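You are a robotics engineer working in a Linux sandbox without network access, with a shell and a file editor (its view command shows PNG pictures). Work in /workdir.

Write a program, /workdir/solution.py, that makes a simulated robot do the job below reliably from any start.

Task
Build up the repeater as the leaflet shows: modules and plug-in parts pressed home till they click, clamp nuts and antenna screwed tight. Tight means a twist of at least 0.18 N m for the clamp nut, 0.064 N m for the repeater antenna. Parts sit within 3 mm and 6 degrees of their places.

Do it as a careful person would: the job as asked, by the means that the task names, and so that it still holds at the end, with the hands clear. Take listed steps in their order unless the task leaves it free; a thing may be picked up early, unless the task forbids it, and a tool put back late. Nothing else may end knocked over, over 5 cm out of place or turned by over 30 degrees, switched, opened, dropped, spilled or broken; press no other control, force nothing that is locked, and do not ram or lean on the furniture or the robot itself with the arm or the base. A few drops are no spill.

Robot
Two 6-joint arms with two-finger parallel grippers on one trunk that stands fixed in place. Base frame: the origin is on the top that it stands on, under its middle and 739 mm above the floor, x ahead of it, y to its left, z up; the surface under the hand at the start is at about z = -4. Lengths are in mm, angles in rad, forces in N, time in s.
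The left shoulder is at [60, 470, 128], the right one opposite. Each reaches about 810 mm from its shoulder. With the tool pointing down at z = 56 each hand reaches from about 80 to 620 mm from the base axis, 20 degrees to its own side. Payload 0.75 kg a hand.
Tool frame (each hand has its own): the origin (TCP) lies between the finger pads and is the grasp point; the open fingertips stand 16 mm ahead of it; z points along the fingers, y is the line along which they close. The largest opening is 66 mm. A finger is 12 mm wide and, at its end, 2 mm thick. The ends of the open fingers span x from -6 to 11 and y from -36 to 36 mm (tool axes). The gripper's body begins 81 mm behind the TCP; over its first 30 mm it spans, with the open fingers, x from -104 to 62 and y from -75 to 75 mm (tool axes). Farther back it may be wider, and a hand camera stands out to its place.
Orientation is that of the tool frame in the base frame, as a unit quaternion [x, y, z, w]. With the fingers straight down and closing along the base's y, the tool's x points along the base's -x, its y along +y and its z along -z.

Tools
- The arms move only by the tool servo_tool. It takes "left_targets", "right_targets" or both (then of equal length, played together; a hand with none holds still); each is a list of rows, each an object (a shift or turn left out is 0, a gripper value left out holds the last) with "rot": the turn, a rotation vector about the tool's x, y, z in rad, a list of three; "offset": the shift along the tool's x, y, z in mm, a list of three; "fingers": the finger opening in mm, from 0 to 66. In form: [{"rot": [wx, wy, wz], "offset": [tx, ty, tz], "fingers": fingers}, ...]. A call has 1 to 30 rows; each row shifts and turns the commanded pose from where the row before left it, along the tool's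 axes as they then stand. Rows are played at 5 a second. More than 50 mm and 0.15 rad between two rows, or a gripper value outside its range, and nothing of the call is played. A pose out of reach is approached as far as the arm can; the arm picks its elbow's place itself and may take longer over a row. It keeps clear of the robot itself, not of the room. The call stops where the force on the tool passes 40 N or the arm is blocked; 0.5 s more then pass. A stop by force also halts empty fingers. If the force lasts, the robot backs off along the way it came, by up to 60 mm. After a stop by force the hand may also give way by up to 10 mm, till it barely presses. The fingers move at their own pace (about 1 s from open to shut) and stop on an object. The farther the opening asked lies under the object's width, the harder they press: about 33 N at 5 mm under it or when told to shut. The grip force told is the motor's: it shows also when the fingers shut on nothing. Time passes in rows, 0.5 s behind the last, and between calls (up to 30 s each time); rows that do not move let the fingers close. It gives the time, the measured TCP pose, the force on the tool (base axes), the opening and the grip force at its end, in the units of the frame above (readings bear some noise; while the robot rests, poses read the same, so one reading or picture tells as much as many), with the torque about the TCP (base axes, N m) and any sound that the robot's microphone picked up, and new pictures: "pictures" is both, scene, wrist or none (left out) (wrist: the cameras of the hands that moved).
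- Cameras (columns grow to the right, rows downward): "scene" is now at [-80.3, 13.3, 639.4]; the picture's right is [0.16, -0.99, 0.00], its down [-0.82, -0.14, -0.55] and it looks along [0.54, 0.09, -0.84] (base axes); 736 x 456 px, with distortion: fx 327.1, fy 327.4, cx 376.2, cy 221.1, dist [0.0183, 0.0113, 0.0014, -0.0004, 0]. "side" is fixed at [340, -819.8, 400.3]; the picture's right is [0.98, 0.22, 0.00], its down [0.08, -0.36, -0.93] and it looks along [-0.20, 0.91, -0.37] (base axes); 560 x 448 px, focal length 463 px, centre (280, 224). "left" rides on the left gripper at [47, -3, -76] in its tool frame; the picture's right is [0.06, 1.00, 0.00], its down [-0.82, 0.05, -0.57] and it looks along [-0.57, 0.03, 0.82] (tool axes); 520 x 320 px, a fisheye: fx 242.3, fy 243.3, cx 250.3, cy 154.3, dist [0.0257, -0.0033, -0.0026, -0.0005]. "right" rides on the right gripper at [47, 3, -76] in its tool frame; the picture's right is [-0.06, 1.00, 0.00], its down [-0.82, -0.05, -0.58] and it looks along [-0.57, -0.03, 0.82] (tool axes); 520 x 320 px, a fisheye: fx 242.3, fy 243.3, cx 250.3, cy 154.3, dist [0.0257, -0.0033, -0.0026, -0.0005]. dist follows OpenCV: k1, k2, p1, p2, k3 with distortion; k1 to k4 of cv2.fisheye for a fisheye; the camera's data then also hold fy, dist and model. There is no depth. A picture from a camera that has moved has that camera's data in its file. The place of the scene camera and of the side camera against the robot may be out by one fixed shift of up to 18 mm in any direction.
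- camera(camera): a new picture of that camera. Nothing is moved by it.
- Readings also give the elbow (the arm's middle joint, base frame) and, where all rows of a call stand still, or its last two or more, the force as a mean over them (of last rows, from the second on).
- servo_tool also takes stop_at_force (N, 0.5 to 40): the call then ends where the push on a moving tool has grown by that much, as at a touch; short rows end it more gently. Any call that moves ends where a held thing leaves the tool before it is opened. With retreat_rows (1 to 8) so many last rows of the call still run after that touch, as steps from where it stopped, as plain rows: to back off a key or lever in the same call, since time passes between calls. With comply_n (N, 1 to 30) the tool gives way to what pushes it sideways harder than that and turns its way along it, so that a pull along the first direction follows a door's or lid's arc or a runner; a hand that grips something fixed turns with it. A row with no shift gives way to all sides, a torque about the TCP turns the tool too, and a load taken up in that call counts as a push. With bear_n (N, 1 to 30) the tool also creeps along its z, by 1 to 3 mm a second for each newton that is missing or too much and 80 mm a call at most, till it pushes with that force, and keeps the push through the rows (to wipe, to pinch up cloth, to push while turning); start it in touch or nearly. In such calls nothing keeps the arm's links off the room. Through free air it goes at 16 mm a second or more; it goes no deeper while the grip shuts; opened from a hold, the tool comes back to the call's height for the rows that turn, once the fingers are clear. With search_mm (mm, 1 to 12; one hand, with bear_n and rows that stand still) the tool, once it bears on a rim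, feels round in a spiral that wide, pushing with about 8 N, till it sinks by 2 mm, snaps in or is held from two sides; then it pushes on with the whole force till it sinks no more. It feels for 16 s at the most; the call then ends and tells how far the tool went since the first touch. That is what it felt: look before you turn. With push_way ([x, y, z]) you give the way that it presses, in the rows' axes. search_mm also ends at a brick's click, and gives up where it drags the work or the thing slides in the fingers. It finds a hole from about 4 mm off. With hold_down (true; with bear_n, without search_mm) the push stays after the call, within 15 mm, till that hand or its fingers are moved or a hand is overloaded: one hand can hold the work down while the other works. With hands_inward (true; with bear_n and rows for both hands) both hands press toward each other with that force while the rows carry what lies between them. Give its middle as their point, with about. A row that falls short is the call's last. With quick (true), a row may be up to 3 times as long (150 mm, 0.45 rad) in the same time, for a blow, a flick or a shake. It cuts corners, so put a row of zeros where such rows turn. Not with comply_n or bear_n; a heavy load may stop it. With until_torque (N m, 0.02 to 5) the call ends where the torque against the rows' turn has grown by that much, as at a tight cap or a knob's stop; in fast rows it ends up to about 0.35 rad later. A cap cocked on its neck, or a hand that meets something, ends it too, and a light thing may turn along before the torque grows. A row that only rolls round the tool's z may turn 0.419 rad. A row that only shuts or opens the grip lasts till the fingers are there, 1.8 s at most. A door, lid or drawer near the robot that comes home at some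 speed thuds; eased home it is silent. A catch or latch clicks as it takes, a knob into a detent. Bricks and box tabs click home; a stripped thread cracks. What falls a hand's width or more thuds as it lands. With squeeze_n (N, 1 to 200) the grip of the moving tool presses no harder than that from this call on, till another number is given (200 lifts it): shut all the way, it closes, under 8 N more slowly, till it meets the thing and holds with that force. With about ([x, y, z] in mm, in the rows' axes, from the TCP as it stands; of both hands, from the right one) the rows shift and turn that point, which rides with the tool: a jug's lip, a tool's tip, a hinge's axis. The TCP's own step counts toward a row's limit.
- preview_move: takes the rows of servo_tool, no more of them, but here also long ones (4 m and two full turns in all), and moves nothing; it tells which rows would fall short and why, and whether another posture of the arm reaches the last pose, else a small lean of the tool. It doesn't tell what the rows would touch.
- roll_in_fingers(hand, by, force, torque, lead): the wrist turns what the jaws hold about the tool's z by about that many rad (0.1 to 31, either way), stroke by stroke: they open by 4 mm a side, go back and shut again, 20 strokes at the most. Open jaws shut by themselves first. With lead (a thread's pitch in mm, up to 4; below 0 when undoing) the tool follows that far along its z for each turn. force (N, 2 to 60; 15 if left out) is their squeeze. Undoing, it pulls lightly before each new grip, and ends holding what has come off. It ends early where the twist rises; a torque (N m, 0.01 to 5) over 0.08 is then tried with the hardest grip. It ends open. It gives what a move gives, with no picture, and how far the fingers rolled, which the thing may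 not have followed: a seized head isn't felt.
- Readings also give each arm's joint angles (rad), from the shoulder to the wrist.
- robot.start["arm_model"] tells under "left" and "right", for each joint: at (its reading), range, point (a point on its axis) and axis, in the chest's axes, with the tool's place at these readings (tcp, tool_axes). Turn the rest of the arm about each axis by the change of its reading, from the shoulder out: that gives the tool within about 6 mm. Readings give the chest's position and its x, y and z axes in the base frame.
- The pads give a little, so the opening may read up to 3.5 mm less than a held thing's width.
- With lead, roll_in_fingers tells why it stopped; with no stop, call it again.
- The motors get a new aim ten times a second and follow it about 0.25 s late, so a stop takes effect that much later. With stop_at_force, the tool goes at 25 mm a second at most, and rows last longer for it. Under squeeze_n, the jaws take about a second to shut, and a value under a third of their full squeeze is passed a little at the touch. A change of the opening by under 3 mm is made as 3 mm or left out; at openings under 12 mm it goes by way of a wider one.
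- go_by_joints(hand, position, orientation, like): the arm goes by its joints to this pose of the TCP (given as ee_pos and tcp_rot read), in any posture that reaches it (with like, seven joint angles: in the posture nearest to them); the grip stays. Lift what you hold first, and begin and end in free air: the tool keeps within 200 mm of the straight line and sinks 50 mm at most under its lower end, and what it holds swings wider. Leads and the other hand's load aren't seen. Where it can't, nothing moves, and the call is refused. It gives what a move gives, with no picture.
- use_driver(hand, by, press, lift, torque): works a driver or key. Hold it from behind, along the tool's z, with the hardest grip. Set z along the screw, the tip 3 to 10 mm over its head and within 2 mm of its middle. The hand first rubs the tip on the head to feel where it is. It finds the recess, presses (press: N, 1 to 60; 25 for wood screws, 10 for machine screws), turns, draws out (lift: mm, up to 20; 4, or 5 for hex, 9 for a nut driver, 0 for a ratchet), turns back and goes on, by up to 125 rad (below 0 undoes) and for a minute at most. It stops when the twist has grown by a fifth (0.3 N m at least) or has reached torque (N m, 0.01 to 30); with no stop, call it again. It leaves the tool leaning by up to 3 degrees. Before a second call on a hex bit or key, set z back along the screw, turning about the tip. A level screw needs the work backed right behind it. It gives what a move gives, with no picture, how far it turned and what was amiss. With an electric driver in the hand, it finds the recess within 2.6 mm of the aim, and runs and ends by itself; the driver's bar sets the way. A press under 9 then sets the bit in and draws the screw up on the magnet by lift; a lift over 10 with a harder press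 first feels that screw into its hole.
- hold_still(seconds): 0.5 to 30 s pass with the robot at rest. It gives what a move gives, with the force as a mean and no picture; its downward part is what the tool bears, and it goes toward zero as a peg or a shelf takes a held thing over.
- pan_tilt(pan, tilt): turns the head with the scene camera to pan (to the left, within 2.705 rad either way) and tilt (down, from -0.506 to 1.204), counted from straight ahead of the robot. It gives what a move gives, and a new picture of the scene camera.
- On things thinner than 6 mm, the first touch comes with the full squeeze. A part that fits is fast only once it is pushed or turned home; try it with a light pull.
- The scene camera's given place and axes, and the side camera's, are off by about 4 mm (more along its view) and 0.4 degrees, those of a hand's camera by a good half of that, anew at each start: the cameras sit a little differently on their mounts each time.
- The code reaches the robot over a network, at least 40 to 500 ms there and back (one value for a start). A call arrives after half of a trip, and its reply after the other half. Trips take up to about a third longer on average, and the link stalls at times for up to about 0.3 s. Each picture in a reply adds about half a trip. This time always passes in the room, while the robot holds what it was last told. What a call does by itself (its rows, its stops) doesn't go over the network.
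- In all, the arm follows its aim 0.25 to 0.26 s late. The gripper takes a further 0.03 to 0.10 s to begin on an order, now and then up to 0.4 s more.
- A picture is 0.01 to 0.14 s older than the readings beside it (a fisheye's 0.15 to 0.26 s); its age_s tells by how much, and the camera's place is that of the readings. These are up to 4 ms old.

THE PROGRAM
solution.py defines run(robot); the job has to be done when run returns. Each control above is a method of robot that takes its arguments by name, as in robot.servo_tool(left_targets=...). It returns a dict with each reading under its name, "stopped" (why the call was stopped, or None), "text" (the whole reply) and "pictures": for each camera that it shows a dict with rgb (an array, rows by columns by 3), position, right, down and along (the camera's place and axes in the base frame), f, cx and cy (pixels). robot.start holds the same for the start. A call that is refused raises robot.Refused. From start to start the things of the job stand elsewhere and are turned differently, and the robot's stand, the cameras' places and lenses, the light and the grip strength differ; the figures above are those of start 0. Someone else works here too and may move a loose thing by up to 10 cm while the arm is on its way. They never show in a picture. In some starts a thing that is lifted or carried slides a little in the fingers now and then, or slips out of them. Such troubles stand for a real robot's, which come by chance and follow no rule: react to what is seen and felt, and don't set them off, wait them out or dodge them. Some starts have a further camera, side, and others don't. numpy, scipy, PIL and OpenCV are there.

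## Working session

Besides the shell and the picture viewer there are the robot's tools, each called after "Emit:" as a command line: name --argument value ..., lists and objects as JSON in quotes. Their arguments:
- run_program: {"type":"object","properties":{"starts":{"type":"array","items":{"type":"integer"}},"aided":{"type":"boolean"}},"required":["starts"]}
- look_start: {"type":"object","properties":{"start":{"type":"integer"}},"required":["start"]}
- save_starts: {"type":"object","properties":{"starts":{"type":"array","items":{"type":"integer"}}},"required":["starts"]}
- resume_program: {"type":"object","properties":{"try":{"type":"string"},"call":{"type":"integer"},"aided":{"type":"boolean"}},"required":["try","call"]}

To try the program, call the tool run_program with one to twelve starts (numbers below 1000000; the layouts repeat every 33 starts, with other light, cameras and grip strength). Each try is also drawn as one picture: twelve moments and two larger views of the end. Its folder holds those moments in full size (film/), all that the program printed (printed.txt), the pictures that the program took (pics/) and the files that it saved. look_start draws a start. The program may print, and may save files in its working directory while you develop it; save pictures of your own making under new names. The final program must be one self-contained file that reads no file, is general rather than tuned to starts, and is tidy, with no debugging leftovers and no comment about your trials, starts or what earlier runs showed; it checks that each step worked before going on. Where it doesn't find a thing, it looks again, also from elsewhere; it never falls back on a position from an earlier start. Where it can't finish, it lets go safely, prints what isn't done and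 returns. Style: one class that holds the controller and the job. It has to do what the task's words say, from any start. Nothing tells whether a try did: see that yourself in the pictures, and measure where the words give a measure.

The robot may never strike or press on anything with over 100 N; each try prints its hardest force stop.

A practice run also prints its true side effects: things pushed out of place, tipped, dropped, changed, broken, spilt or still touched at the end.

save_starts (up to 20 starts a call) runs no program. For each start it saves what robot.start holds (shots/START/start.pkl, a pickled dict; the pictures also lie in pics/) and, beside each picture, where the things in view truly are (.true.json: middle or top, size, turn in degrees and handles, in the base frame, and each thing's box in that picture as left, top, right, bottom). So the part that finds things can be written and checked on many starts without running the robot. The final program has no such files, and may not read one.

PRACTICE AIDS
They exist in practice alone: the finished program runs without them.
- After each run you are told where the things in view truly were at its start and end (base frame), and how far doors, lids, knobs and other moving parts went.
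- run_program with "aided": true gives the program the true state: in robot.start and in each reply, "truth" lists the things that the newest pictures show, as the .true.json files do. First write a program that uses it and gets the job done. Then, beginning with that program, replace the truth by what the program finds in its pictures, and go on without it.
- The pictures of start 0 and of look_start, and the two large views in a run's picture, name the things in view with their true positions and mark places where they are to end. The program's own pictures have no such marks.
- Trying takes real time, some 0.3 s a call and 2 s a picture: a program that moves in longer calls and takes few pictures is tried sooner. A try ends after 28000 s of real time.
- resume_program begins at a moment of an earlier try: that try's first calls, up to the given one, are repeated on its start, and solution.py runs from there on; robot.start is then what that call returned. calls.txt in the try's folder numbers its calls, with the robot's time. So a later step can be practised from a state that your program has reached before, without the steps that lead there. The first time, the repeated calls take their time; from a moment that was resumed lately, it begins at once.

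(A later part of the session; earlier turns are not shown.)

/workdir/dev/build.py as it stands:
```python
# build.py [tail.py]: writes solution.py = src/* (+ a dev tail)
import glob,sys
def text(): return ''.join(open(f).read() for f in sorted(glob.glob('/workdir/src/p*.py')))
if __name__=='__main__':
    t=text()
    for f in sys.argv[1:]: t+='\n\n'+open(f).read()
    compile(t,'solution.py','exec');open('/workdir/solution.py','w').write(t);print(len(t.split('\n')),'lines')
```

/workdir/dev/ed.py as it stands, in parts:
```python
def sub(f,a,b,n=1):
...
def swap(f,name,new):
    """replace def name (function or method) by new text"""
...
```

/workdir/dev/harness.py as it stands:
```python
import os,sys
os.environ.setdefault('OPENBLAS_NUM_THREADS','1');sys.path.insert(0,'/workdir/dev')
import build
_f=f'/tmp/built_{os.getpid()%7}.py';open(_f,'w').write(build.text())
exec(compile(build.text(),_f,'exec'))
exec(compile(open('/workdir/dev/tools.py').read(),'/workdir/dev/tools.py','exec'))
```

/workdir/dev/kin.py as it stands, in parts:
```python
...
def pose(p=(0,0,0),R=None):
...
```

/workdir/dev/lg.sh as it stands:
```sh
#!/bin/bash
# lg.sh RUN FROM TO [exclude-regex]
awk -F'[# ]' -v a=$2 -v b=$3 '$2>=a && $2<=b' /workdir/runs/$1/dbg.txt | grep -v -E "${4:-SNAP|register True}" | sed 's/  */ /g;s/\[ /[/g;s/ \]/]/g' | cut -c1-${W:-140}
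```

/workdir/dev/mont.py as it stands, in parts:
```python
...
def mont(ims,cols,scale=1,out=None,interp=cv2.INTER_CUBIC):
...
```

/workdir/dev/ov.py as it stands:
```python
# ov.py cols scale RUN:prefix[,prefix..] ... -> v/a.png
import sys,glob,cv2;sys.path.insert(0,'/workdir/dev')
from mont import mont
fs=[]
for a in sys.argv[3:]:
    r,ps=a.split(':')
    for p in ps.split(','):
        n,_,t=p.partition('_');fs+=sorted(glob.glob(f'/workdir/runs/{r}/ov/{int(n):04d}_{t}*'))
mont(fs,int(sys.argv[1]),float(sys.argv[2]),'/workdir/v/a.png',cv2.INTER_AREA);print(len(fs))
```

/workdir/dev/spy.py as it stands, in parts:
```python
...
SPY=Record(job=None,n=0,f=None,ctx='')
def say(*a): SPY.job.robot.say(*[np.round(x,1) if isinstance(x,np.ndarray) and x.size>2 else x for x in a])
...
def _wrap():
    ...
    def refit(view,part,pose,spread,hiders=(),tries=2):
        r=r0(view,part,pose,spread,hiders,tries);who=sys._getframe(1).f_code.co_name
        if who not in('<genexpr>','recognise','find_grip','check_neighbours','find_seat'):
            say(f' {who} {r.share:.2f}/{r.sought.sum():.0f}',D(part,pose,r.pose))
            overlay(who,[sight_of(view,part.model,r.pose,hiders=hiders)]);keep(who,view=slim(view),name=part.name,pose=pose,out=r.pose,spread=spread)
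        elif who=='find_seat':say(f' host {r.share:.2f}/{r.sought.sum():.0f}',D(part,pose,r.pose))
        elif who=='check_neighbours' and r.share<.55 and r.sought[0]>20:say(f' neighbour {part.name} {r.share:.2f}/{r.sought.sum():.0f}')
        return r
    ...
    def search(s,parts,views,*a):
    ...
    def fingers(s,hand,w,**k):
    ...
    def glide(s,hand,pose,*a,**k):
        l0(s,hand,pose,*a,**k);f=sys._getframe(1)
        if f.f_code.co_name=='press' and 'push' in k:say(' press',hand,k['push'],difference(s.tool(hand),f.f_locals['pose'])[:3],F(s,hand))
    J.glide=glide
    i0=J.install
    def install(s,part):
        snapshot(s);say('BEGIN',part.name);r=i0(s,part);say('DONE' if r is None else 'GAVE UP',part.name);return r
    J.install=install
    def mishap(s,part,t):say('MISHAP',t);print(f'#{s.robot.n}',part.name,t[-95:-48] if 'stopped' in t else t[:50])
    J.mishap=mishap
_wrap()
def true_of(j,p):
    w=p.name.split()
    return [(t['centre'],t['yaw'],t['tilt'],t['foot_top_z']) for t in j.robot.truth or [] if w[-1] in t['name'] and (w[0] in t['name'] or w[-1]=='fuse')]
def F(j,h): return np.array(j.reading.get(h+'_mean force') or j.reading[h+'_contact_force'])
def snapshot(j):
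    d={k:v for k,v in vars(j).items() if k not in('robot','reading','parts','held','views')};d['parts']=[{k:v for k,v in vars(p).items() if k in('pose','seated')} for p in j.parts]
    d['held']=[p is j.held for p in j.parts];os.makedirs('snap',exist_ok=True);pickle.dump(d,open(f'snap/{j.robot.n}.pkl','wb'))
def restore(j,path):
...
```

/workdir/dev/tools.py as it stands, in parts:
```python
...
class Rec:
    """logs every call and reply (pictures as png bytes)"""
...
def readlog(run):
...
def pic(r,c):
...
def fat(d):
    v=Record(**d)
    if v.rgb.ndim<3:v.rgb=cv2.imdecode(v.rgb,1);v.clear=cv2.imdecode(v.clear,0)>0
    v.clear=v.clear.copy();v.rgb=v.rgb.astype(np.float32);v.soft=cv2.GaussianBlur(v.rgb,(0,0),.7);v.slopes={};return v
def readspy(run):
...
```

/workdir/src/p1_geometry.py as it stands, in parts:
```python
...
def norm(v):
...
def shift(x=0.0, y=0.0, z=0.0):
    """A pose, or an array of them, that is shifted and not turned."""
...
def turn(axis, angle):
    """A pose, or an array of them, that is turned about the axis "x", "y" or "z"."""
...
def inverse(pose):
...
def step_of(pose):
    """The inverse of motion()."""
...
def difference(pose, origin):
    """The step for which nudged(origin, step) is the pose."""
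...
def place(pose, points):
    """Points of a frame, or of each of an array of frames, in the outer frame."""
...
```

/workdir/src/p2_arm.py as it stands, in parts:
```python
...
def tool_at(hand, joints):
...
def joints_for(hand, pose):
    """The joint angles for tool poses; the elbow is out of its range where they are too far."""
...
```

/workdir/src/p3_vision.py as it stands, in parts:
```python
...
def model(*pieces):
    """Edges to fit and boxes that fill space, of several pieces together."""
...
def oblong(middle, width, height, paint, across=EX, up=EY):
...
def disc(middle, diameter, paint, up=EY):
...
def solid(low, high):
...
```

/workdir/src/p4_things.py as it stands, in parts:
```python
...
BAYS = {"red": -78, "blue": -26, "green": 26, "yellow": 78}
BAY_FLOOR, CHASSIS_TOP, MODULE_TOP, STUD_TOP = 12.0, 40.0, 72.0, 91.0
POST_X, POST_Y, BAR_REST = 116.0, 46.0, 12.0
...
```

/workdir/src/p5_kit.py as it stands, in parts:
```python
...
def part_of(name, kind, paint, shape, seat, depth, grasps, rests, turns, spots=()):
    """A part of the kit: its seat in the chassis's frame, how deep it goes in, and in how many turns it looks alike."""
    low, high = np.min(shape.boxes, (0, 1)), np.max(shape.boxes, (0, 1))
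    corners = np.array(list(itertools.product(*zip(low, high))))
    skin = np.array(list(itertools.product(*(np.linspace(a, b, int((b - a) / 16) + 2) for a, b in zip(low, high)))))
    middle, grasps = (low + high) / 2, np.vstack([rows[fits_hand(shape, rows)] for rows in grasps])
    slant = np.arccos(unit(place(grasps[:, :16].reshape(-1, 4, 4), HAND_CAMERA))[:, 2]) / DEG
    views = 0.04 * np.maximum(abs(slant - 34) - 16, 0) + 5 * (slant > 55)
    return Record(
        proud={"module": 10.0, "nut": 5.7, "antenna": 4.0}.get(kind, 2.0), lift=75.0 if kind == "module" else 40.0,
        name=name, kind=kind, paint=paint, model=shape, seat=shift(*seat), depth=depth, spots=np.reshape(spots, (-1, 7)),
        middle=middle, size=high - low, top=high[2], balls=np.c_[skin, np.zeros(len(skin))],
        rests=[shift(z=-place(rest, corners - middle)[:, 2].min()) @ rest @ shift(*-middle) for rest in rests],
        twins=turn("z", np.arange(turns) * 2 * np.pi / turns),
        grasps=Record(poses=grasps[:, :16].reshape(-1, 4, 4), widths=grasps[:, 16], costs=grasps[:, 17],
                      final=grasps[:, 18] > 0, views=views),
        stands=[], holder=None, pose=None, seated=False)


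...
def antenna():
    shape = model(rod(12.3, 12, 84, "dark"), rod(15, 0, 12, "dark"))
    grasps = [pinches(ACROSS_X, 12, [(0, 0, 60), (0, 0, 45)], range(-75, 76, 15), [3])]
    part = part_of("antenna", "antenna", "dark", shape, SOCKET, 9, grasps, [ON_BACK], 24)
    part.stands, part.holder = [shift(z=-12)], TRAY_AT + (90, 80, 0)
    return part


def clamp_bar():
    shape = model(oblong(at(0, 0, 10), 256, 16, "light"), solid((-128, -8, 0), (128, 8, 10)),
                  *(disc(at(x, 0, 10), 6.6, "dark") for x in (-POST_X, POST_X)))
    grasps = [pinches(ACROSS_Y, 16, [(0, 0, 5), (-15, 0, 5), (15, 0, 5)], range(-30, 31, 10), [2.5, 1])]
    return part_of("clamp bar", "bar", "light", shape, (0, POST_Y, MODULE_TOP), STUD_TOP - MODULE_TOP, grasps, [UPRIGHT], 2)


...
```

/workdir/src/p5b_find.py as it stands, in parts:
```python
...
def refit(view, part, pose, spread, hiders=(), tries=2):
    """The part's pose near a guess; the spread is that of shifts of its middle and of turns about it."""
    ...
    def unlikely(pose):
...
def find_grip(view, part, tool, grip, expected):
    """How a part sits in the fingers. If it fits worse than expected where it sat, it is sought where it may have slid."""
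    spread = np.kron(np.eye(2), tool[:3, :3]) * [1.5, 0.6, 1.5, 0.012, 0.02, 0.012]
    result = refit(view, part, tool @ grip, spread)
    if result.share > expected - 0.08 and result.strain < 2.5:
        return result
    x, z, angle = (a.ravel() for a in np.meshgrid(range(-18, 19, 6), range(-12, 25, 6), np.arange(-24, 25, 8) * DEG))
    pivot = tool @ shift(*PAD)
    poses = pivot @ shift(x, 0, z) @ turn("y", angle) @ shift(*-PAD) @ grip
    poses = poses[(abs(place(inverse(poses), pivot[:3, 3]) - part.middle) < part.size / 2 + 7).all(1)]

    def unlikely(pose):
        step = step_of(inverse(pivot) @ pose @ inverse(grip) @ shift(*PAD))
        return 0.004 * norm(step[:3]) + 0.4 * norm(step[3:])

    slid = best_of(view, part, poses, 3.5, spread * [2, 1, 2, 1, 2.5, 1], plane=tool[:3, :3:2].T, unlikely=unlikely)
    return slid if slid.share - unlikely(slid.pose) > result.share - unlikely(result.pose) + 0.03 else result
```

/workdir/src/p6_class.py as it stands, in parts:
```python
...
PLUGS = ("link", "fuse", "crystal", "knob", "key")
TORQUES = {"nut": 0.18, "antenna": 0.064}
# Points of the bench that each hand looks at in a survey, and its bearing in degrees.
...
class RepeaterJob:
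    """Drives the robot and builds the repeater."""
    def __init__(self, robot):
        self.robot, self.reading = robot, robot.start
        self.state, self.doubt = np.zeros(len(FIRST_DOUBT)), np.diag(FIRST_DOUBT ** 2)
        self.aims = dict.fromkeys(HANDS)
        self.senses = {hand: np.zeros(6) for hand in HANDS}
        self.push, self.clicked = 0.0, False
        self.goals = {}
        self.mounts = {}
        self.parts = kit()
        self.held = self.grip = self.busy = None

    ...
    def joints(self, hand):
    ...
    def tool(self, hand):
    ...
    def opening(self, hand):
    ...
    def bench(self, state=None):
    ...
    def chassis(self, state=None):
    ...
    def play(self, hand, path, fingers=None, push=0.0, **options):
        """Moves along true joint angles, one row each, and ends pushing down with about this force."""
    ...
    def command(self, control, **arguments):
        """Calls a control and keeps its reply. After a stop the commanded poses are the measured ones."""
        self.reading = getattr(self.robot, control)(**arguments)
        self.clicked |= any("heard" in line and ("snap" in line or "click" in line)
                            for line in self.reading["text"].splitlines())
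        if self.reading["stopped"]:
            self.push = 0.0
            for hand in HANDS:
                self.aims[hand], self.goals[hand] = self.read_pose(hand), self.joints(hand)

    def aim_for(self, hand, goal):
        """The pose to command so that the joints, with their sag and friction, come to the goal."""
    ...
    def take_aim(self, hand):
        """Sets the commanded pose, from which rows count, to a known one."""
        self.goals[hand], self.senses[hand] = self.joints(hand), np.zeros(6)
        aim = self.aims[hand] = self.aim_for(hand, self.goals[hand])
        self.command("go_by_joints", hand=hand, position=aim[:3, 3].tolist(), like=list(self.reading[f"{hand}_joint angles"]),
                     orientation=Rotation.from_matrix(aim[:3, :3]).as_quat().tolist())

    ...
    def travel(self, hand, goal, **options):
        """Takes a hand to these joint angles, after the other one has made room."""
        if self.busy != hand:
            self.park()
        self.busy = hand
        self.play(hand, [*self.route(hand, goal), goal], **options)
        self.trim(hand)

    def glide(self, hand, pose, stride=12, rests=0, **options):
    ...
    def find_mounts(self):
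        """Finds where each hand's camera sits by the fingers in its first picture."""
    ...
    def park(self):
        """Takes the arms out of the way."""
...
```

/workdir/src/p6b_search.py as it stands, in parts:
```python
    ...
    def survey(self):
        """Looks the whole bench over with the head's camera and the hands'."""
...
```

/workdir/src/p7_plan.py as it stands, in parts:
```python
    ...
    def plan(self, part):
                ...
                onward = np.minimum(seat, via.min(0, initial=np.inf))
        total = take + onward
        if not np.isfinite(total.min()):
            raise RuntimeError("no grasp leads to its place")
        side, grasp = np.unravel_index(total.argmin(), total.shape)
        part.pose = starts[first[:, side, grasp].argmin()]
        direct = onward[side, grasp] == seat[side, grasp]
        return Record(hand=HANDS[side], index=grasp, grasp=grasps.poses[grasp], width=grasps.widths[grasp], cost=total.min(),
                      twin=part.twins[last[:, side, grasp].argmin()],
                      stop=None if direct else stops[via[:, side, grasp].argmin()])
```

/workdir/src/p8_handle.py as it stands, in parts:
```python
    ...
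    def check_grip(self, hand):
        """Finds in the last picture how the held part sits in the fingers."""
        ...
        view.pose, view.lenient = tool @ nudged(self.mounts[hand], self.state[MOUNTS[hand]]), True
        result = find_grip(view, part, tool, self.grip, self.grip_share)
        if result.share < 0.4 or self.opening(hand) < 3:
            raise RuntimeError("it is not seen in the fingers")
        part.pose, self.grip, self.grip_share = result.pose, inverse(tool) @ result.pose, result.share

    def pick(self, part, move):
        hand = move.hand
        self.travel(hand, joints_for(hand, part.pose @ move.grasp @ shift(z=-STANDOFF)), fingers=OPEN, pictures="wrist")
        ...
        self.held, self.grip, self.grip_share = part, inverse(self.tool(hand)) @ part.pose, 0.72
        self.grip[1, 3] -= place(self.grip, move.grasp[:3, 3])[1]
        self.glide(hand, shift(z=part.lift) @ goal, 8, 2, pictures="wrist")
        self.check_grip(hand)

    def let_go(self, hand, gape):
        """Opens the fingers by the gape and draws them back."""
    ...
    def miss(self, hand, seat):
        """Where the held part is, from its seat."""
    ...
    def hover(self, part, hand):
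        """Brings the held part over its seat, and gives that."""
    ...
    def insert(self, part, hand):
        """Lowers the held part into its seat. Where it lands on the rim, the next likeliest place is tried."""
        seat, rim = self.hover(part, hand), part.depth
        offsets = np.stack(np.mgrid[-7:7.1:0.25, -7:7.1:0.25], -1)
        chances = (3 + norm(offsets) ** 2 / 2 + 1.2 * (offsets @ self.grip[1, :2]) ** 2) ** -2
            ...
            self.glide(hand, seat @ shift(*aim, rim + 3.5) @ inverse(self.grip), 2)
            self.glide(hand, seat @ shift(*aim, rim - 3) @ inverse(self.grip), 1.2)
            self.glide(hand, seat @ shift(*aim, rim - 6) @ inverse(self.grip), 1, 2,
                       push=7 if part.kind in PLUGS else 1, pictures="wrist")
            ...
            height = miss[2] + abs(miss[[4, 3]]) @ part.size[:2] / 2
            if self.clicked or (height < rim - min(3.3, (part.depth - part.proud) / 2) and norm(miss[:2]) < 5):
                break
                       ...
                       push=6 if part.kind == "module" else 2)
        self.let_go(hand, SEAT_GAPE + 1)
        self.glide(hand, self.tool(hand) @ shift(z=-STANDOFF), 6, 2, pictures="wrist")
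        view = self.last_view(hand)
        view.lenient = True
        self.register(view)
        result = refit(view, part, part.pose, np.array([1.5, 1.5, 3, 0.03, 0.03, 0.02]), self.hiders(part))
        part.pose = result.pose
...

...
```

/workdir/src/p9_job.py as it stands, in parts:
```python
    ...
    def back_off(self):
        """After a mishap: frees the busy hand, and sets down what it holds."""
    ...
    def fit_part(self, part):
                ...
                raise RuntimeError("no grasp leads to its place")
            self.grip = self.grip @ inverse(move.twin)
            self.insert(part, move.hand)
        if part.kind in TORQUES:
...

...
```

View /workdir/v/a.png

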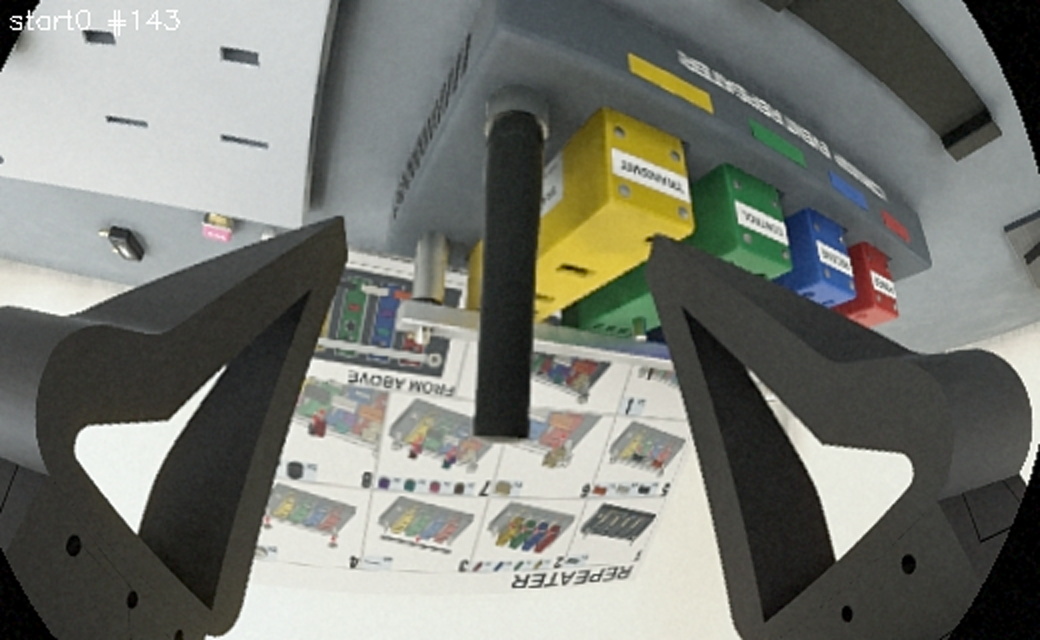

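```bash
cd /workdir
python - <<'E'
import sys;sys.path.insert(0,'dev')
from ed import *
swap('p8','screw','''
    def stroke(self, part, hand, pose, angle, **options):
        """Grips a part at a tool pose, turns it and goes back open; gives whether its twist ended the turn."""
        self.relax(hand, goal=joints_for(hand, pose))
        self.fingers(hand, 0)
        if abs(self.opening(hand) - part.grasps.widths[0]) > 3:
            raise RuntimeError("the fingers did not close on it")
        self.roll(hand, angle, **options)
        stop = self.reading["stopped"]
        self.fingers(hand, part.size[0] + PICK_GAPE)
        if stop and "torque" not in stop:
            raise RuntimeError(stop)
        if stop:
            self.take_aim(hand)
        self.roll(hand, joints_for(hand, pose)[5] - self.goals[hand][5])
        return bool(stop)

    def screw(self, part):
        """Runs a part down its thread and tightens it."""
        hold = shift(z=max(part.top - 24, 3.5) + FINGER_TIP[2]) @ turn("y", np.pi)
        seat, torque = self.chassis() @ part.seat, TORQUES[part.kind]
        hand = max(HANDS, key=lambda hand: joints_for(hand, seat @ hold)[2])
        seat = seat @ turn("z", joints_for(hand, seat @ hold)[5] + STROKE / 2)
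        part.pose = seat @ shift(z=np.clip((part.pose - seat)[2, 3], 0, part.proud))
        self.travel(hand, joints_for(hand, part.pose @ hold @ shift(z=-STANDOFF)), fingers=part.size[0] + PICK_GAPE)
        self.glide(hand, part.pose @ hold, 6)
        for _ in range(14):
            grasp = part.pose @ hold @ shift(-part.size[0] / 10)
            if (self.stroke(part, hand, part.pose @ hold, STROKE, until_torque=0.6 * torque)
                    and any(self.stroke(part, hand, grasp, 1.0, until_torque=1.05 * torque) for _ in range(4))):
                break
            part.pose[2, 3] = max(part.pose[2, 3] - PITCH * STROKE / (2 * np.pi), seat[2, 3])
        else:
            raise RuntimeError("it does not get tight")
        self.margin(part, hand, grasp)
        # A stop turns the hand back a little, so the last strokes go on till the pads slip.
        for _ in range(3):
            self.stroke(part, hand, grasp, 0.6)
        self.check_seat(part, hand)
        if (part.pose - seat)[2, 3] > 3:
            raise RuntimeError("it is tight before it is down")
''')
swap('p6','relax','''
    def relax(self, hand, push=0.0, goal=None):
        """Lets the arm rest without strain where it is, or at joint angles nearby."""
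        self.goals[hand], self.senses[hand] = self.joints(hand) if goal is None else goal, np.zeros(6)
        self.play(hand, [self.goals[hand]] * 2, push=push)
''')
sub('p8','''        self.let_go(hand, SEAT_GAPE + 1)
        self.glide(hand''','''        self.let_go(hand, SEAT_GAPE + 1)
        self.check_seat(part, hand)

    def check_seat(self, part, hand):
        """Draws the open hand back, and looks whether the part stands in its seat."""
        self.glide(hand''')
sub('p6','TORQUES = {"nut": 0.18, "antenna": 0.064}','TORQUES, PITCH, STROKE = {"nut": 0.18, "antenna": 0.064}, 1.0, 5.3')
sub('p6','''        self.busy = hand
        self.play(hand, [*self.route''','''        self.busy = hand
        if hand in self.jolted:
            self.take_aim(hand)
        self.play(hand, [*self.route''')
sub('p6','''            self.push = 0.0
            for hand''','''            self.push, self.jolted = 0.0, set(HANDS)
            for hand''')
sub('p6','self.push, self.clicked = 0.0, False','self.push, self.clicked, self.jolted = 0.0, False, set()')
sub('p6','''        aim = self.aims[hand] = self.aim_for(hand, self.goals[hand])
''','''        aim = self.aims[hand] = self.aim_for(hand, self.goals[hand])
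        self.jolted.discard(hand)
''')
sub('dev/spy.py','''    J.mishap=mishap''','''    J.mishap=mishap
    k0=J.stroke
    def stroke(s,part,hand,pose,angle,**k):
        r=k0(s,part,hand,pose,angle,**k);say(f' stroke {angle} {k.get("until_torque",0):.2f}',r,SPY.roll[-2]);return r
    J.stroke=stroke;k1=J.roll;SPY.roll=[]
    def roll(s,hand,angle,**k):
        q=s.joints(hand)[5];g=tool_at(hand,s.goals[hand]);k1(s,hand,angle,**k);SPY.roll.append(f'{s.joints(hand)[5]-q:.2f} {difference(s.tool(hand),g)[:3].round(1)} {F(s,hand)} {s.reading[hand+"_wrist_torque"][2]} {s.opening(hand)} {s.reading[hand+"_grasp_force"]}')
    J.roll=roll
    J.margin=lambda s,part,hand,grasp:all(s.stroke(part,hand,grasp,1.0,until_torque=f*TORQUES[part.kind]) for f in (1.25,1.5,1.8))''')
E
cat > dev/x1.py <<'E'
def run(robot):
    robot=Rec(robot);j=SPY.job=RepeaterJob(robot)
    if RESUME:restore(j,RESUME)
    else:j.find_mounts();j.search(j.parts,j.survey())
    for p in j.parts:
        if not p.seated and j.install(p):
            print('GAVE UP',p.name);j.back_off()
            if p.kind in('module','bar'):break
    j.park()
RESUME=None
E
W=150 dev/lg.sh 013_start2 19 77;  W=150 dev/lg.sh 013_start2 193 270 | grep -v grip
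```

```text
#19 81 found power module [-291. 179. 16.] 0.95*
#19 81 found receiver module [-243. -5. 16.] 0.84*
#19 81 found control module [-407. 150. 16.] 0.89*
#19 81 found transmitter module [-237. -191. 16.] 0.65 0.97*
#19 81 found clamp bar [-16. -147. 17.] 0.97*
#19 81 found left clamp nut [442. -88. 7.] 0.94*
#19 81 found right clamp nut [-89. -18. 18.] 0.26 0.38 0.17 0.03 0.51* 0.30 0.29 0.46 0.30 0.39 0.32 0.29 0.18 0.08 0.14 0.07 0.17 0.23 0.32 0.29 0.31
#19 81 found orange link [342. -233. 6.] 0.72 0.81*
#19 81 found white link [321. 275. 6.] 0.81* 0.35
#19 81 found black link [-503. -124. 6.] 0.49 0.56 0.57 0.35 0.39 0.49 0.40 0.71 0.46 0.49 0.28 0.47 0.78*
#19 81 found rear fuse [319. 163. 4.] 0.92*
#19 81 found front fuse [299. -179. 4.] 0.91*
#19 81 found teal crystal [148. -179. 5.] 0.73 0.86*
#19 81 found purple crystal [107. 106. 5.] 0.94*
#19 81 found brown crystal [217. -263. 6.] 0.89*
#19 81 found pink crystal [423. 185. 6.] 0.86*
#19 81 found squelch knob [254. 189. 9.] 0.93*
#19 81 found plan key [390. -70. 31.] 0.87*
#19 81 found antenna [390. 88. 48.] 0.84*
#19 81 BEGIN power module
#20 91 inspect power module left 0.95 False [-290. 179. 17.] [1. -0. -0.]
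#22 100 inspect power module left 0.98 True [-289. 180. 17.] [1. -0. -0.]
#22 100 PLAN power module left w60 c7.0 g0.7 20>-70 [-340. 80. 60.]
#24 110 pick 0.95/70 [-0.4 0.7 -1.7 -0.5 -0.1 -0.4]
#27 116 fingers 0 -> 59.8 off [-1.5 0.1 -1.3] moved [1.2 0.6 0.]
#28 119 grip 0.93/70 [-0.6 -0.8 0. -0.3 -0. -0.3] 
#30 132 grip 0.93/70 [-0.4 0.1 -0. 0.1 -0.1 -0.3] 
#34 138 fingers 66 -> 66.0 off [0. -0. 0.1] moved [0. 0. 0.]
#35 141 PLAN power module left w32 c1.0 g0.3 50>-40 seat
#37 152 pick 0.84/121 [0.8 -0.6 -3.8 -0.1 0.1 -0.3]
#40 158 fingers 0 -> 31.7 off [-0.4 -1.9 0.4] moved [-0. 0. -0.6]
#41 161 grip 0.89/121 [0. 0.7 0.9 0.1 0.5 -0.1] 
#43 172 grip 0.87/121 [-0.1 0.2 0. 0. 0.3 -0.2] 
#44 175 grip 0.87/121 [0. 0.1 -0. 0. 0.1 0.] 
#47 181 grip 0.88/121 [-0. 0.1 -0. 0.1 0.1 0.] 
#47 181 miss [0.4 0.8 23.8 0.1 0.3 -0.1] [0.4 -0.8 5.]
#50 187 fingers 37 -> 36.8 off [-0.1 0. -0.] moved [-0.2 0.2 0.3]
#51 190 insert 0.38/122 [0.3 1.5 1.4 -3.3 -0.1 -0.1]
#51 190 MISHAP it does not stand in its seat
#53 197 inspect power module left 0.87 False [-79. -3. 56.] [-0. 0.2 1.]
#55 207 inspect power module left 0.85 True [-78. -4. 55.] [-0. 0.2 1.]
#55 207 PLAN power module left w32 c0.0 g0.0 1>-10 seat
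#57 218 pick 0.84/123 [0.2 0.6 -0.4 -0.4 -0.1 0.6]
#60 224 fingers 0 -> 31.7 off [-0.8 0.3 1.5] moved [0.2 -0.3 -1.]
#61 227 grip 0.73/130 [0. -0.6 -0.6 -0. -0.2 -0.1] 
#62 229 grip 0.73/130 [0.1 -0.2 -0.1 -0.1 -0.2 0.] 
#63 232 grip 0.71/130 [-0. 0. 0. -0. -0. 0.1] 
#66 238 grip 0.73/130 [0. 0.1 0.2 0.1 -0.1 0.] 
#66 238 miss [0. -0.7 21.5 0. 0.1 0.2] [1. -1.7 1.4]
#69 244 fingers 37 -> 36.8 off [0. 0. 0.] moved [-1.1 -0.4 0.2]
#70 247 insert 0.87/123 [-0.6 0. 0.6 -0.3 -0.1 0.]
#73 254 press left 5 [-0.3 -0.2 10.9] [0.8 -1.6 3.9]
#74 255 press left 11 [0.1 -0.4 9.7] [-0.2 -1.5 10.6]
#75 257 press left 17 [0.2 0.6 3.] [1.2 -2. 12.3]
#76 259 servo_tool: None | heard: snap
#76 259 press left 23 [0.4 -0.6 0.1] [0.7 -2.2 29.3]
#77 261 DONE power module
#77 261 BEGIN receiver module
#193 611 DONE transmitter module
#193 611 BEGIN clamp bar
#194 614 inspect clamp bar left 0.96 True [-15. -147. 16.] [-0. -0. 1.]
#194 614 PLAN clamp bar left w16 c0.0 g0.0 -0>0 seat
#195 619 pick 0.94/32 [0.2 0.5 -0.8 -0. 0.1 0.]
#198 624 fingers 0 -> 15.4 off [0.6 -0.1 0.7] moved [-0.3 0.2 -0.6]
#204 640 miss [0.9 -0.2 14.6 0. -0.8 0.1] [2.5 -4.1 7.7]
#209 648 miss [-0.3 1. 15.5 0.2 -0.4 -0.5] [1.2 -1.9 4.3]
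#214 656 miss [-1.8 -0.3 16. 0.2 -0.1 0.] [-1.5 3. 6.3]
#219 665 miss [2.8 1.3 14.9 0.1 -0.8 0.3] [0.9 -1.2 4.5]
#224 674 miss [-1.3 0.2 16.3 0.2 0.1 -0.] [4.1 -5.8 13.5]
#229 682 miss [1.5 0.2 16.7 0.2 0.4 0.1] [-0.6 0.7 8.4]
#234 691 miss [-0.5 -0.2 16.7 0.1 0.4 0.1] [3.3 -5.7 13.3]
#239 699 miss [-3.3 1.3 16.7 0.2 0.3 0.2] [3.4 -6. 13.7]
#244 708 miss [2.9 -1. 12.8 0.2 -0.1 0.] [1.6 -1.9 3.1]
#247 714 fingers 20 -> 20.5 off [0. 0. 0.] moved [1. -0.5 -0.]
#248 717 insert 0.84/26 [-0.4 -0. -1.8 0.1 0.9 0.]
#248 717 DONE clamp bar
#248 717 BEGIN left clamp nut
#251 732 inspect left clamp nut right 0.93 True [442. -88. 8.] [-0. -0. 1.]
#251 732 PLAN left clamp nut right w25 c4.5 g0.3 15>15 [140. -120. 7.]
#252 735 pick 0.94/44 [0.1 -0.2 -0.5 0. 0. -0.2]
#255 741 fingers 0 -> 24.6 off [-0.5 0.4 0.9] moved [-0.2 -0.2 -0.3]
#261 756 fingers 38 -> 37.5 off [0.2 0. -0.1] moved [-0.1 -0.1 -1.]
#262 758 PLAN left clamp nut left w25 c0.1 g0.0 0>0 seat
#266 780 pick 0.83/41 [-2.4 0.5 0.5 0.1 -0. -0.3]
#269 785 fingers 0 -> 24.8 off [0. -1.6 2.7] moved [0. 0. -2.8]
```

```bash
cd /workdir && cat > dev/t15.py <<'E'
from harness import *
ims=[]
for r,n,c in (('015_start0',143,(212,160)),('016_start0',233,(212,160)),('013_start0',211,(250,70)),('013_start2',272,(250,70))):
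    rep=readlog(r)[n][2];im=pic(rep,list(rep['pictures'])[0])['rgb'][...,::-1]
    ims.append(cv2.resize(im[c[1]-35:c[1]+35,c[0]-35:c[0]+35],None,fx=5,fy=5,interpolation=cv2.INTER_CUBIC))
mont(ims,4,1,'/workdir/v/a.png')
E
python dev/t15.py; for s in 0 2 8 9; do awk '/BEGIN clamp bar/{f=1} /BEGIN orange/{f=0} f' runs/012_start$s/dbg.txt | grep -i "miss" | sed 's/  */ /g' | head -8; echo; done; W=150 dev/lg.sh 013_start0 169 199 | grep miss
```

```text
#180 557 miss [0.2 1.2 14.3 0.1 -1. 0.] [0.2 -0.1 5.3]
#185 565 miss [0.1 -1. 15.1 -0.2 -0.4 0.2] [-0.7 1.2 5.4]
#190 573 miss [-0.3 -0. 14.9 -0. -0.4 -0.] [2.1 -3. 10.6]
#195 581 miss [3.7 -1.2 13.7 -0.1 -0.2 0.] [0.9 -1.8 3.2]
```

View /workdir/v/a.png

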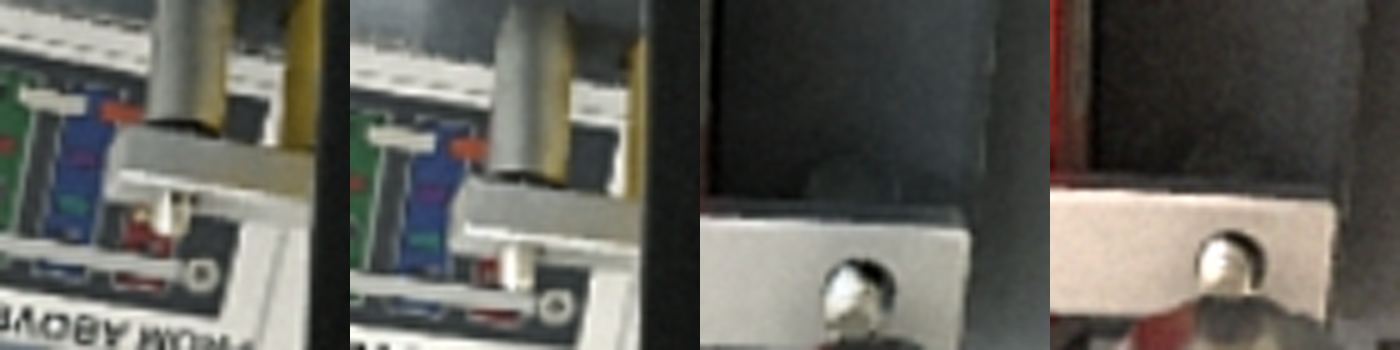

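```bash
cd /workdir && W=170 dev/lg.sh 013_start0 169 195 SNAP | cut -c1-150; W=170 dev/lg.sh 013_start2 198 204 "SNAP|register"; python dev/ov.py 3 .5 013_start0:170,171,175,176,177,180
```

```text
#169 528 DONE transmitter module
#169 528 BEGIN clamp bar
#170 532 register True [0.93, 0.98, 0.88, 0.85, 0.55, 0.7] [51.0, 63.0, 112.0, 107.0, 8.0, 49.0] [0.1 0.1 -0.2 0.1 0. 0.] [-0.4 -0.3 0.1]
#170 532 inspect clamp bar left 0.97 True [-7. -126. 17.] [0. -0. 1.]
#170 532 PLAN clamp bar left w16 c0.0 g0.0 0>0 seat
#171 537 pick 0.93/32 [1.4 0. -1.2 -0.1 -0. -0.1]
#174 542 fingers 0 -> 15.2 off [-0.3 0.1 0.2] moved [0.2 -0. -0.5]
#175 545 grip 0.80/33 [0.6 -0.3 -1.4 0. -1. -0.] 
#176 549 register True [0.0, 0.89, 0.0, 0.73, 0.78, 0.73] [0.0, 19.0, 0.0, 90.0, 63.0, 6.0] [0. -0.3 -0.2 -0. -0. 0.1] [-0.5 -0.2 0.1]
#176 549 grip 0.76/33 [0.5 0. -0.6 -0. -0.1 0.] 
#177 551 register True [0.12, 0.6, 0.0, 0.76, 0.76, 0.53] [16.0, 20.0, 0.0, 97.0, 58.0, 6.0] [-0.2 -0.3 0. -0.1 -0. 0.1] [-0.6 -0.1 -0.]
#177 551 grip 0.70/33 [0.4 -0.1 -0.4 -0. -0.2 0.1] 
#180 557 register True [0.0, 0.61, 0.0, 0.72, 0.73, 0.7] [0.0, 20.0, 0.0, 124.0, 55.0, 13.0] [-0.1 -0. 0.1 0. 0. -0.] [-0.6 -0.1 -0.1]
#180 557 grip 0.70/33 [0.6 0.1 -0. -0. -1.1 -0.2] 
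#180 557 miss [0.2 1.2 14.3 0.1 -1. 0.] [0.2 -0.1 5.3]
#185 565 register True [0.0, 0.86, 0.0, 0.77, 0.74, 0.76] [0.0, 16.0, 0.0, 111.0, 50.0, 23.0] [-0. -0.1 -0.3 -0. 0. 0.1] [-0.6 0.1 -0.1]
#185 565 grip 0.74/33 [0.3 0.1 1. 0. -0.7 -0.1] 
#185 565 miss [0.1 -1. 15.1 -0.2 -0.4 0.2] [-0.7 1.2 5.4]
#190 573 register True [0.0, 0.91, 0.0, 0.78, 0.7, 0.79] [0.0, 13.0, 1.0, 112.0, 48.0, 18.0] [-0.1 -0.1 -0.1 -0. 0. -0.] [-0.5 0.2 -0.1]
#190 573 grip 0.74/33 [0.4 0. -0. -0. -0.3 -0.] 
#190 573 miss [-0.3 -0. 14.9 -0. -0.4 -0.] [2.1 -3. 10.6]
#195 581 register True [0.0, 0.88, 0.0, 0.79, 0.69, 0.76] [0.0, 12.0, 0.0, 116.0, 56.0, 23.0] [-0.1 -0.1 0.1 -0. -0. -0.] [-0.5 0.3 -0.1]
#195 581 grip 0.74/33 [0.1 0. 0.4 -0. -0.1 -0.1] 
#195 581 miss [3.7 -1.2 13.7 -0.1 -0.2 0.] [0.9 -1.8 3.2]
#198 624 fingers 0 -> 15.4 off [0.6 -0.1 0.7] moved [-0.3 0.2 -0.6]
#199 627 grip 0.84/33 [0.6 -0.2 -1. -0.1 -0.5 0.1] 
#200 632 grip 0.74/33 [0.4 -0. -0.7 0. -0.3 -0.1] 
#201 634 grip 0.82/33 [0.5 -0.1 -0.7 0. -0.2 0.1] 
#204 640 grip 0.76/33 [0.6 -0. 0.1 -0. -0.5 0.] 
#204 640 miss [0.9 -0.2 14.6 0. -0.8 0.1] [2.5 -4.1 7.7]
6
```

View /workdir/v/a.png

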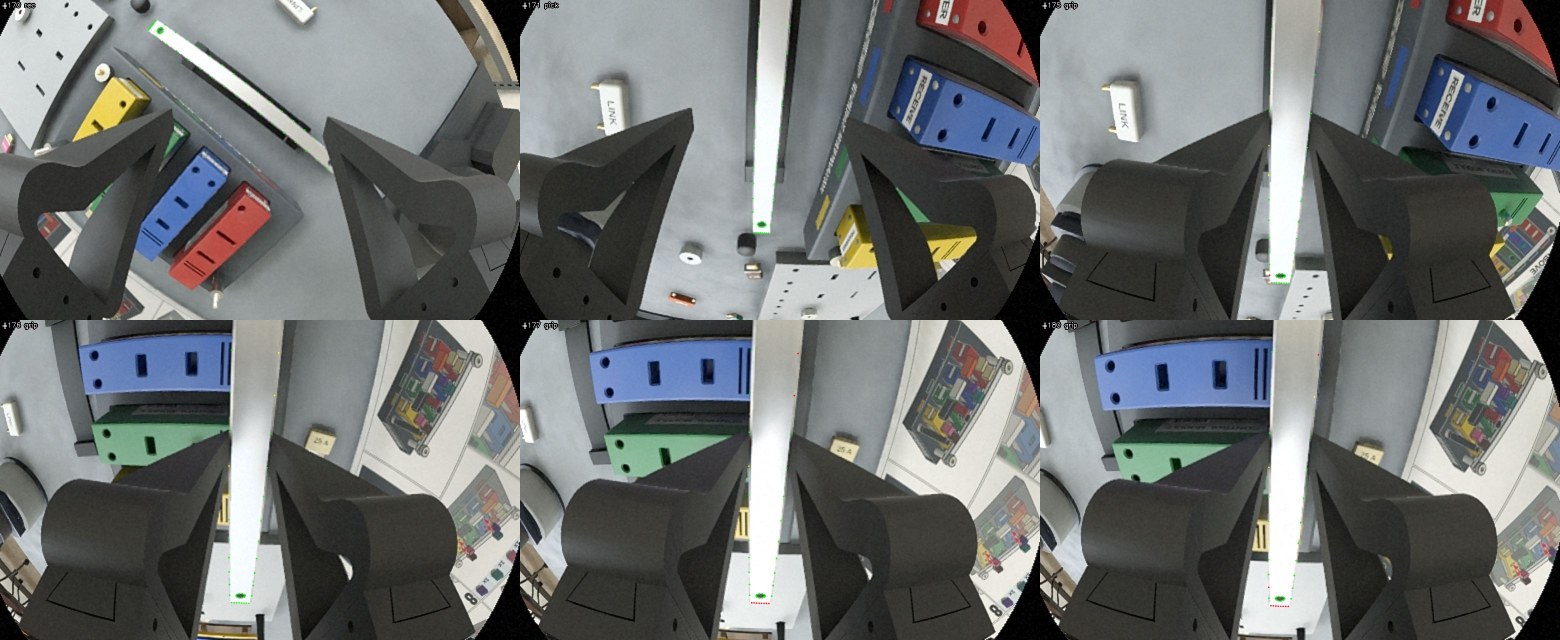

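```bash
cd /workdir && cat > dev/t16.py <<'E'
from harness import *
R=[]
for run in ('012_start2','012_start8','012_start9','013_start0','013_start2'):
    L=[(t,n,k) for t,n,k in readspy(run) if k['name']=='clamp bar' and t in('pick','grip')]
    R+=[(run,)+e for i,e in enumerate(L) if e[0]=='pick' or L[i-1][0]=='pick']
p=clamp_bar()
for w,l in((16,256),(15.6,255.6),(15.2,255.4)):
    p.model=model(oblong(at(0,0,10),l,w,'light'),solid((-127.5,-7.5,0),(127.5,7.5,10)),*(disc(at(x,0,10),6.6,'dark') for x in(-116,116)));print(w)
    for run,t,n,k in R:
        v=fat(k['view'])
        if t=='pick':P=k['pose'];r=refit(v,p,P,RESTING*1.5)
        else:P=k['tool']@k['grip'];r=refit(v,p,P,np.kron(np.eye(2),k['tool'][:3,:3])*[1.5,.6,1.5,.012,.02,.012])
        s=np.sign(P[:3,0]@v.pose[:3,2]);print('  ',run,t,'%.2f'%r.share,step_of(inverse(P)@r.pose)*U*[s,s,1,s,s,1])
E
python dev/t16.py
```

```text
16Traceback (most recent call last):
  File "/workdir/dev/t16.py", line 11, in <module>
    if t=='pick':P=k['pose'];r=refit(v,p,P,RESTING*1.5)
                               ~~~~~^^^^^^^^^^^^^^^^^^^
  File "/tmp/built_2.py", line 808, in refit
    result = fit(lambda x: [sight_of(view, part.model, nudged(middle, x) @ back, hiders=hiders)], spread, tries)
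  File "/tmp/built_2.py", line 542, in fit
    return max(map(settle, guesses), key=lambda result: result.share - 0.004 * result.strain ** 2)
  File "/tmp/built_2.py", line 524, in settle
    gaps, clarity = find_edges(sight.view, line, np.full(len(line.pixels), reach))
                    ~~~~~~~~~~^^^^^^^^^^^^^^^^^^^^^^^^^^^^^^^^^^^^^^^^^^^^^^^^^^^^
  File "/tmp/built_2.py", line 430, in find_edges
    if view.lenient:
       ^^^^^^^^^^^^
AttributeError: 'types.SimpleNamespace' object has no attribute 'lenient'
```

```bash
cd /workdir && sed -i "s/    v=Record(\*\*d)/    v=Record(**{'lenient':False,**d})/" dev/tools.py && python dev/t16.py
```

```text
16
   012_start2 pick 0.96 [ 1.17 -0.87 -1.    0.    0.13  0.15]
   012_start8 pick 0.94 [ 1.18 -0.4  -0.34  0.03  0.13 -0.18]
   012_start9 pick 0.94 [ 2.38 -0.65 -0.93 -0.07  0.05 -0.04]
   013_start0 pick 0.93 [ 1.44  0.04 -1.2  -0.08 -0.03 -0.05]
   013_start0 grip 0.80 [ 0.7  -0.25 -1.35  0.01 -0.97 -0.01]
   013_start2 pick 0.94 [ 0.21  0.51 -0.79 -0.01  0.09  0.05]
   013_start2 grip 0.84 [ 0.59 -0.24 -0.99 -0.07 -0.49  0.1 ]
15.6
   012_start2 pick 0.96 [ 0.06 -0.86 -0.11 -0.    0.11  0.14]
   012_start8 pick 0.93 [ 0.5  -0.3   0.11  0.    0.07 -0.27]
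   012_start9 pick 0.95 [ 1.41 -0.6  -0.32 -0.    0.02 -0.08]
   013_start0 pick 0.94 [ 0.57  0.02 -0.5  -0.02  0.03 -0.01]
   013_start0 grip 0.79 [ 0.37 -0.35 -0.55  0.01 -0.61  0.01]
   013_start2 pick 0.96 [-0.52  0.39 -0.32 -0.02  0.06  0.12]
   013_start2 grip 0.89 [ 0.23 -0.37 -0.79  0.01 -0.52  0.17]
15.2
   012_start2 pick 0.95 [-0.98 -0.78  0.76  0.    0.09  0.07]
   012_start8 pick 0.90 [-0.57 -0.29  0.96  0.03  0.02 -0.27]
   012_start9 pick 0.95 [ 0.13 -0.62  0.44  0.01 -0.07 -0.09]
   013_start0 pick 0.94 [-0.67 -0.02  0.42  0.01 -0.01 -0.03]
   013_start0 grip 0.80 [ 0.01 -0.39  0.64  0.02 -0.12 -0.  ]
   013_start2 pick 0.95 [-2.06  0.35  0.72  0.01 -0.08  0.12]
   013_start2 grip 0.90 [-0.35 -0.39  0.43  0.04 -0.08  0.16]
```

```bash
cd /workdir && python - <<'E'
import sys;sys.path.insert(0,'dev')
from ed import *
sub('p5','oblong(at(0, 0, 10), 256, 16, "light")','oblong(at(0, 0, 10), 255.5, 15.4, "light")')
sub('p4','12.0, 40.0, 72.0, 91.0','12.0, 40.0, 72.0, 88.3')
sub('p5b','''    if result.share > expected - 0.08 and result.strain < 2.5:
        return result
''','''    if result.share > expected - 0.08 and result.strain < 2.5:
        return result, False
''')
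sub('p5b','''    return slid if slid.share - unlikely(slid.pose) > result.share - unlikely(result.pose) + 0.03 else result''','''    return slid if slid.share - unlikely(slid.pose) > result.share - unlikely(result.pose) + 0.03 else result, True''')
sub('p5b','''    """How a part sits in the fingers. If it fits worse than expected where it sat, it is sought where it may have slid."""''','''    """How a part sits in the fingers, and whether it has left the grip that it had."""''')
sub('p8','''        result = find_grip(view, part, tool, self.grip, self.grip_share)''','''        result, slid = find_grip(view, part, tool, self.old_grip, self.grip_share)''')
sub('p8','''result.pose, inverse(tool) @ result.pose, result.share
''','''result.pose, inverse(tool) @ result.pose, result.share
        if slid:
            self.old_grip = self.grip
''')
sub('p8','''        self.grip[1, 3] -= place(self.grip, move.grasp[:3, 3])[1]
''','''        self.grip[1, 3] -= place(self.grip, move.grasp[:3, 3])[1]
        self.grip = self.old_grip = self.grip @ inverse(move.twin)
''')
sub('p9','''            self.grip = self.grip @ inverse(move.twin)
''','')
sub('p7','''                      twin=part.twins[last[:, side, grasp].argmin()],''','''                      twin=part.twins[last[:, side, grasp].argmin() * direct],''')
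sub('p6','self.held = self.grip = self.busy = None','self.held = self.grip = self.old_grip = self.grip_share = self.busy = None')
sub('p8','''            if self.clicked or (height < rim - min(3.3, (part.depth - part.proud) / 2) and norm(miss[:2]) < 5):''','''            if self.clicked or (norm(miss[:2]) < 1.5 if part.kind in TORQUES else height < rim - 3.3 and norm(miss[:2]) < 5):''')
sub('p8','''            self.glide(hand, seat @ shift(*aim, rim - 3) @ inverse(self.grip), 1.2)
            self.glide(hand, seat @ shift(*aim, rim - 6) @ inverse(self.grip), 1, 2,''','''            self.glide(hand, seat @ shift(*aim, rim - dip + 3) @ inverse(self.grip), 1.2)
            self.glide(hand, seat @ shift(*aim, rim - dip) @ inverse(self.grip), 1, 2,''')
sub('p8','''        seat, rim = self.hover(part, hand), part.depth
''','''        seat, rim, dip = self.hover(part, hand), part.depth, 2 if part.kind in TORQUES else 6
''')
sub('p5','shape, SOCKET, 9, grasps','shape, SOCKET, 3.5, grasps')
sub('p5','proud={"module": 10.0, "nut": 5.7, "antenna": 4.0}.get(kind, 2.0)','proud={"module": 10.0, "nut": depth, "antenna": depth}.get(kind, 2.0)')
E
cat > dev/t17.py <<'E'
# search offline on the first survey of runs; shows the paint map of a paint
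from harness import *
import harness
c0=recognise;LOG=[]
def recognise(v,p,*a,**k):
    r=c0(v,p,*a,**k);LOG.append((p,r,v));return r
harness.recognise=recognise;b0=blobs;MAPS={}
def blobs(image,part,count):
    c=b0(image,part,count);MAPS[part.name]=(image,c);return c
harness.blobs=blobs;ims=[];name=sys.argv[1]
for run in sys.argv[2:]:
    t,n,k=[e for e in readspy(run) if e[0]=='search'][0];j=RepeaterJob(Record(start=None));j.state=k['state'];views=[fat(d) for d in k['views']]
    P=[p for p in j.parts if p.size.max()>100 or p.holder is not None or name.split()[-1] in p.name];LOG.clear();j.search(P,views)
    for p in P:
        if name.split()[-1] in p.name:print(run,p.name,None if p.pose is None else place(inverse(j.bench()),p.pose[:3,3]).round(),' '.join(f'{r.share:.2f}'+'*'*(r.pose is p.pose) for q,r,v in LOG if q is p)[:120])
    m,c=MAPS[name];im=cv2.resize(cv2.cvtColor(np.uint8(np.clip(m/1.5,0,1)*255),cv2.COLOR_GRAY2BGR),None,fx=2.3,fy=2.3)
    for i,(a,b) in enumerate(c):cv2.putText(im,str(i),(int(b*2.3)+3,int(a*2.3)),0,.35,(0,0,255),1)
    ims.append(im)
mont(ims,2,1,'/workdir/v/a.png')
E
python dev/t17.py "right clamp nut" 013_start0 013_start2
```

```text
013_start0 left clamp nut [ 195. -191.   -0.] 0.42 0.34 0.42 0.28 0.41 0.51 0.46 0.42 0.94*
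013_start0 right clamp nut [235. 153.   0.] 0.42 0.34 0.42 0.28 0.41 0.51 0.46 0.42 0.28 0.37 0.31 0.35 0.13 0.40 0.23 0.67* 0.07 0.16 0.16 0.14 0.14 0.15 0.19 0.16
013_start2 left clamp nut [442. -88.   0.] 0.34 0.43 0.42 0.50 0.94*
013_start2 right clamp nut [ 293. -178.   -0.] 0.34 0.43 0.42 0.50 0.34 0.61* 0.26 0.38 0.17 0.03 0.51 0.30 0.29 0.46 0.30 0.39 0.32 0.29 0.18 0.08 0.14 0.07 0.17 0.23
```

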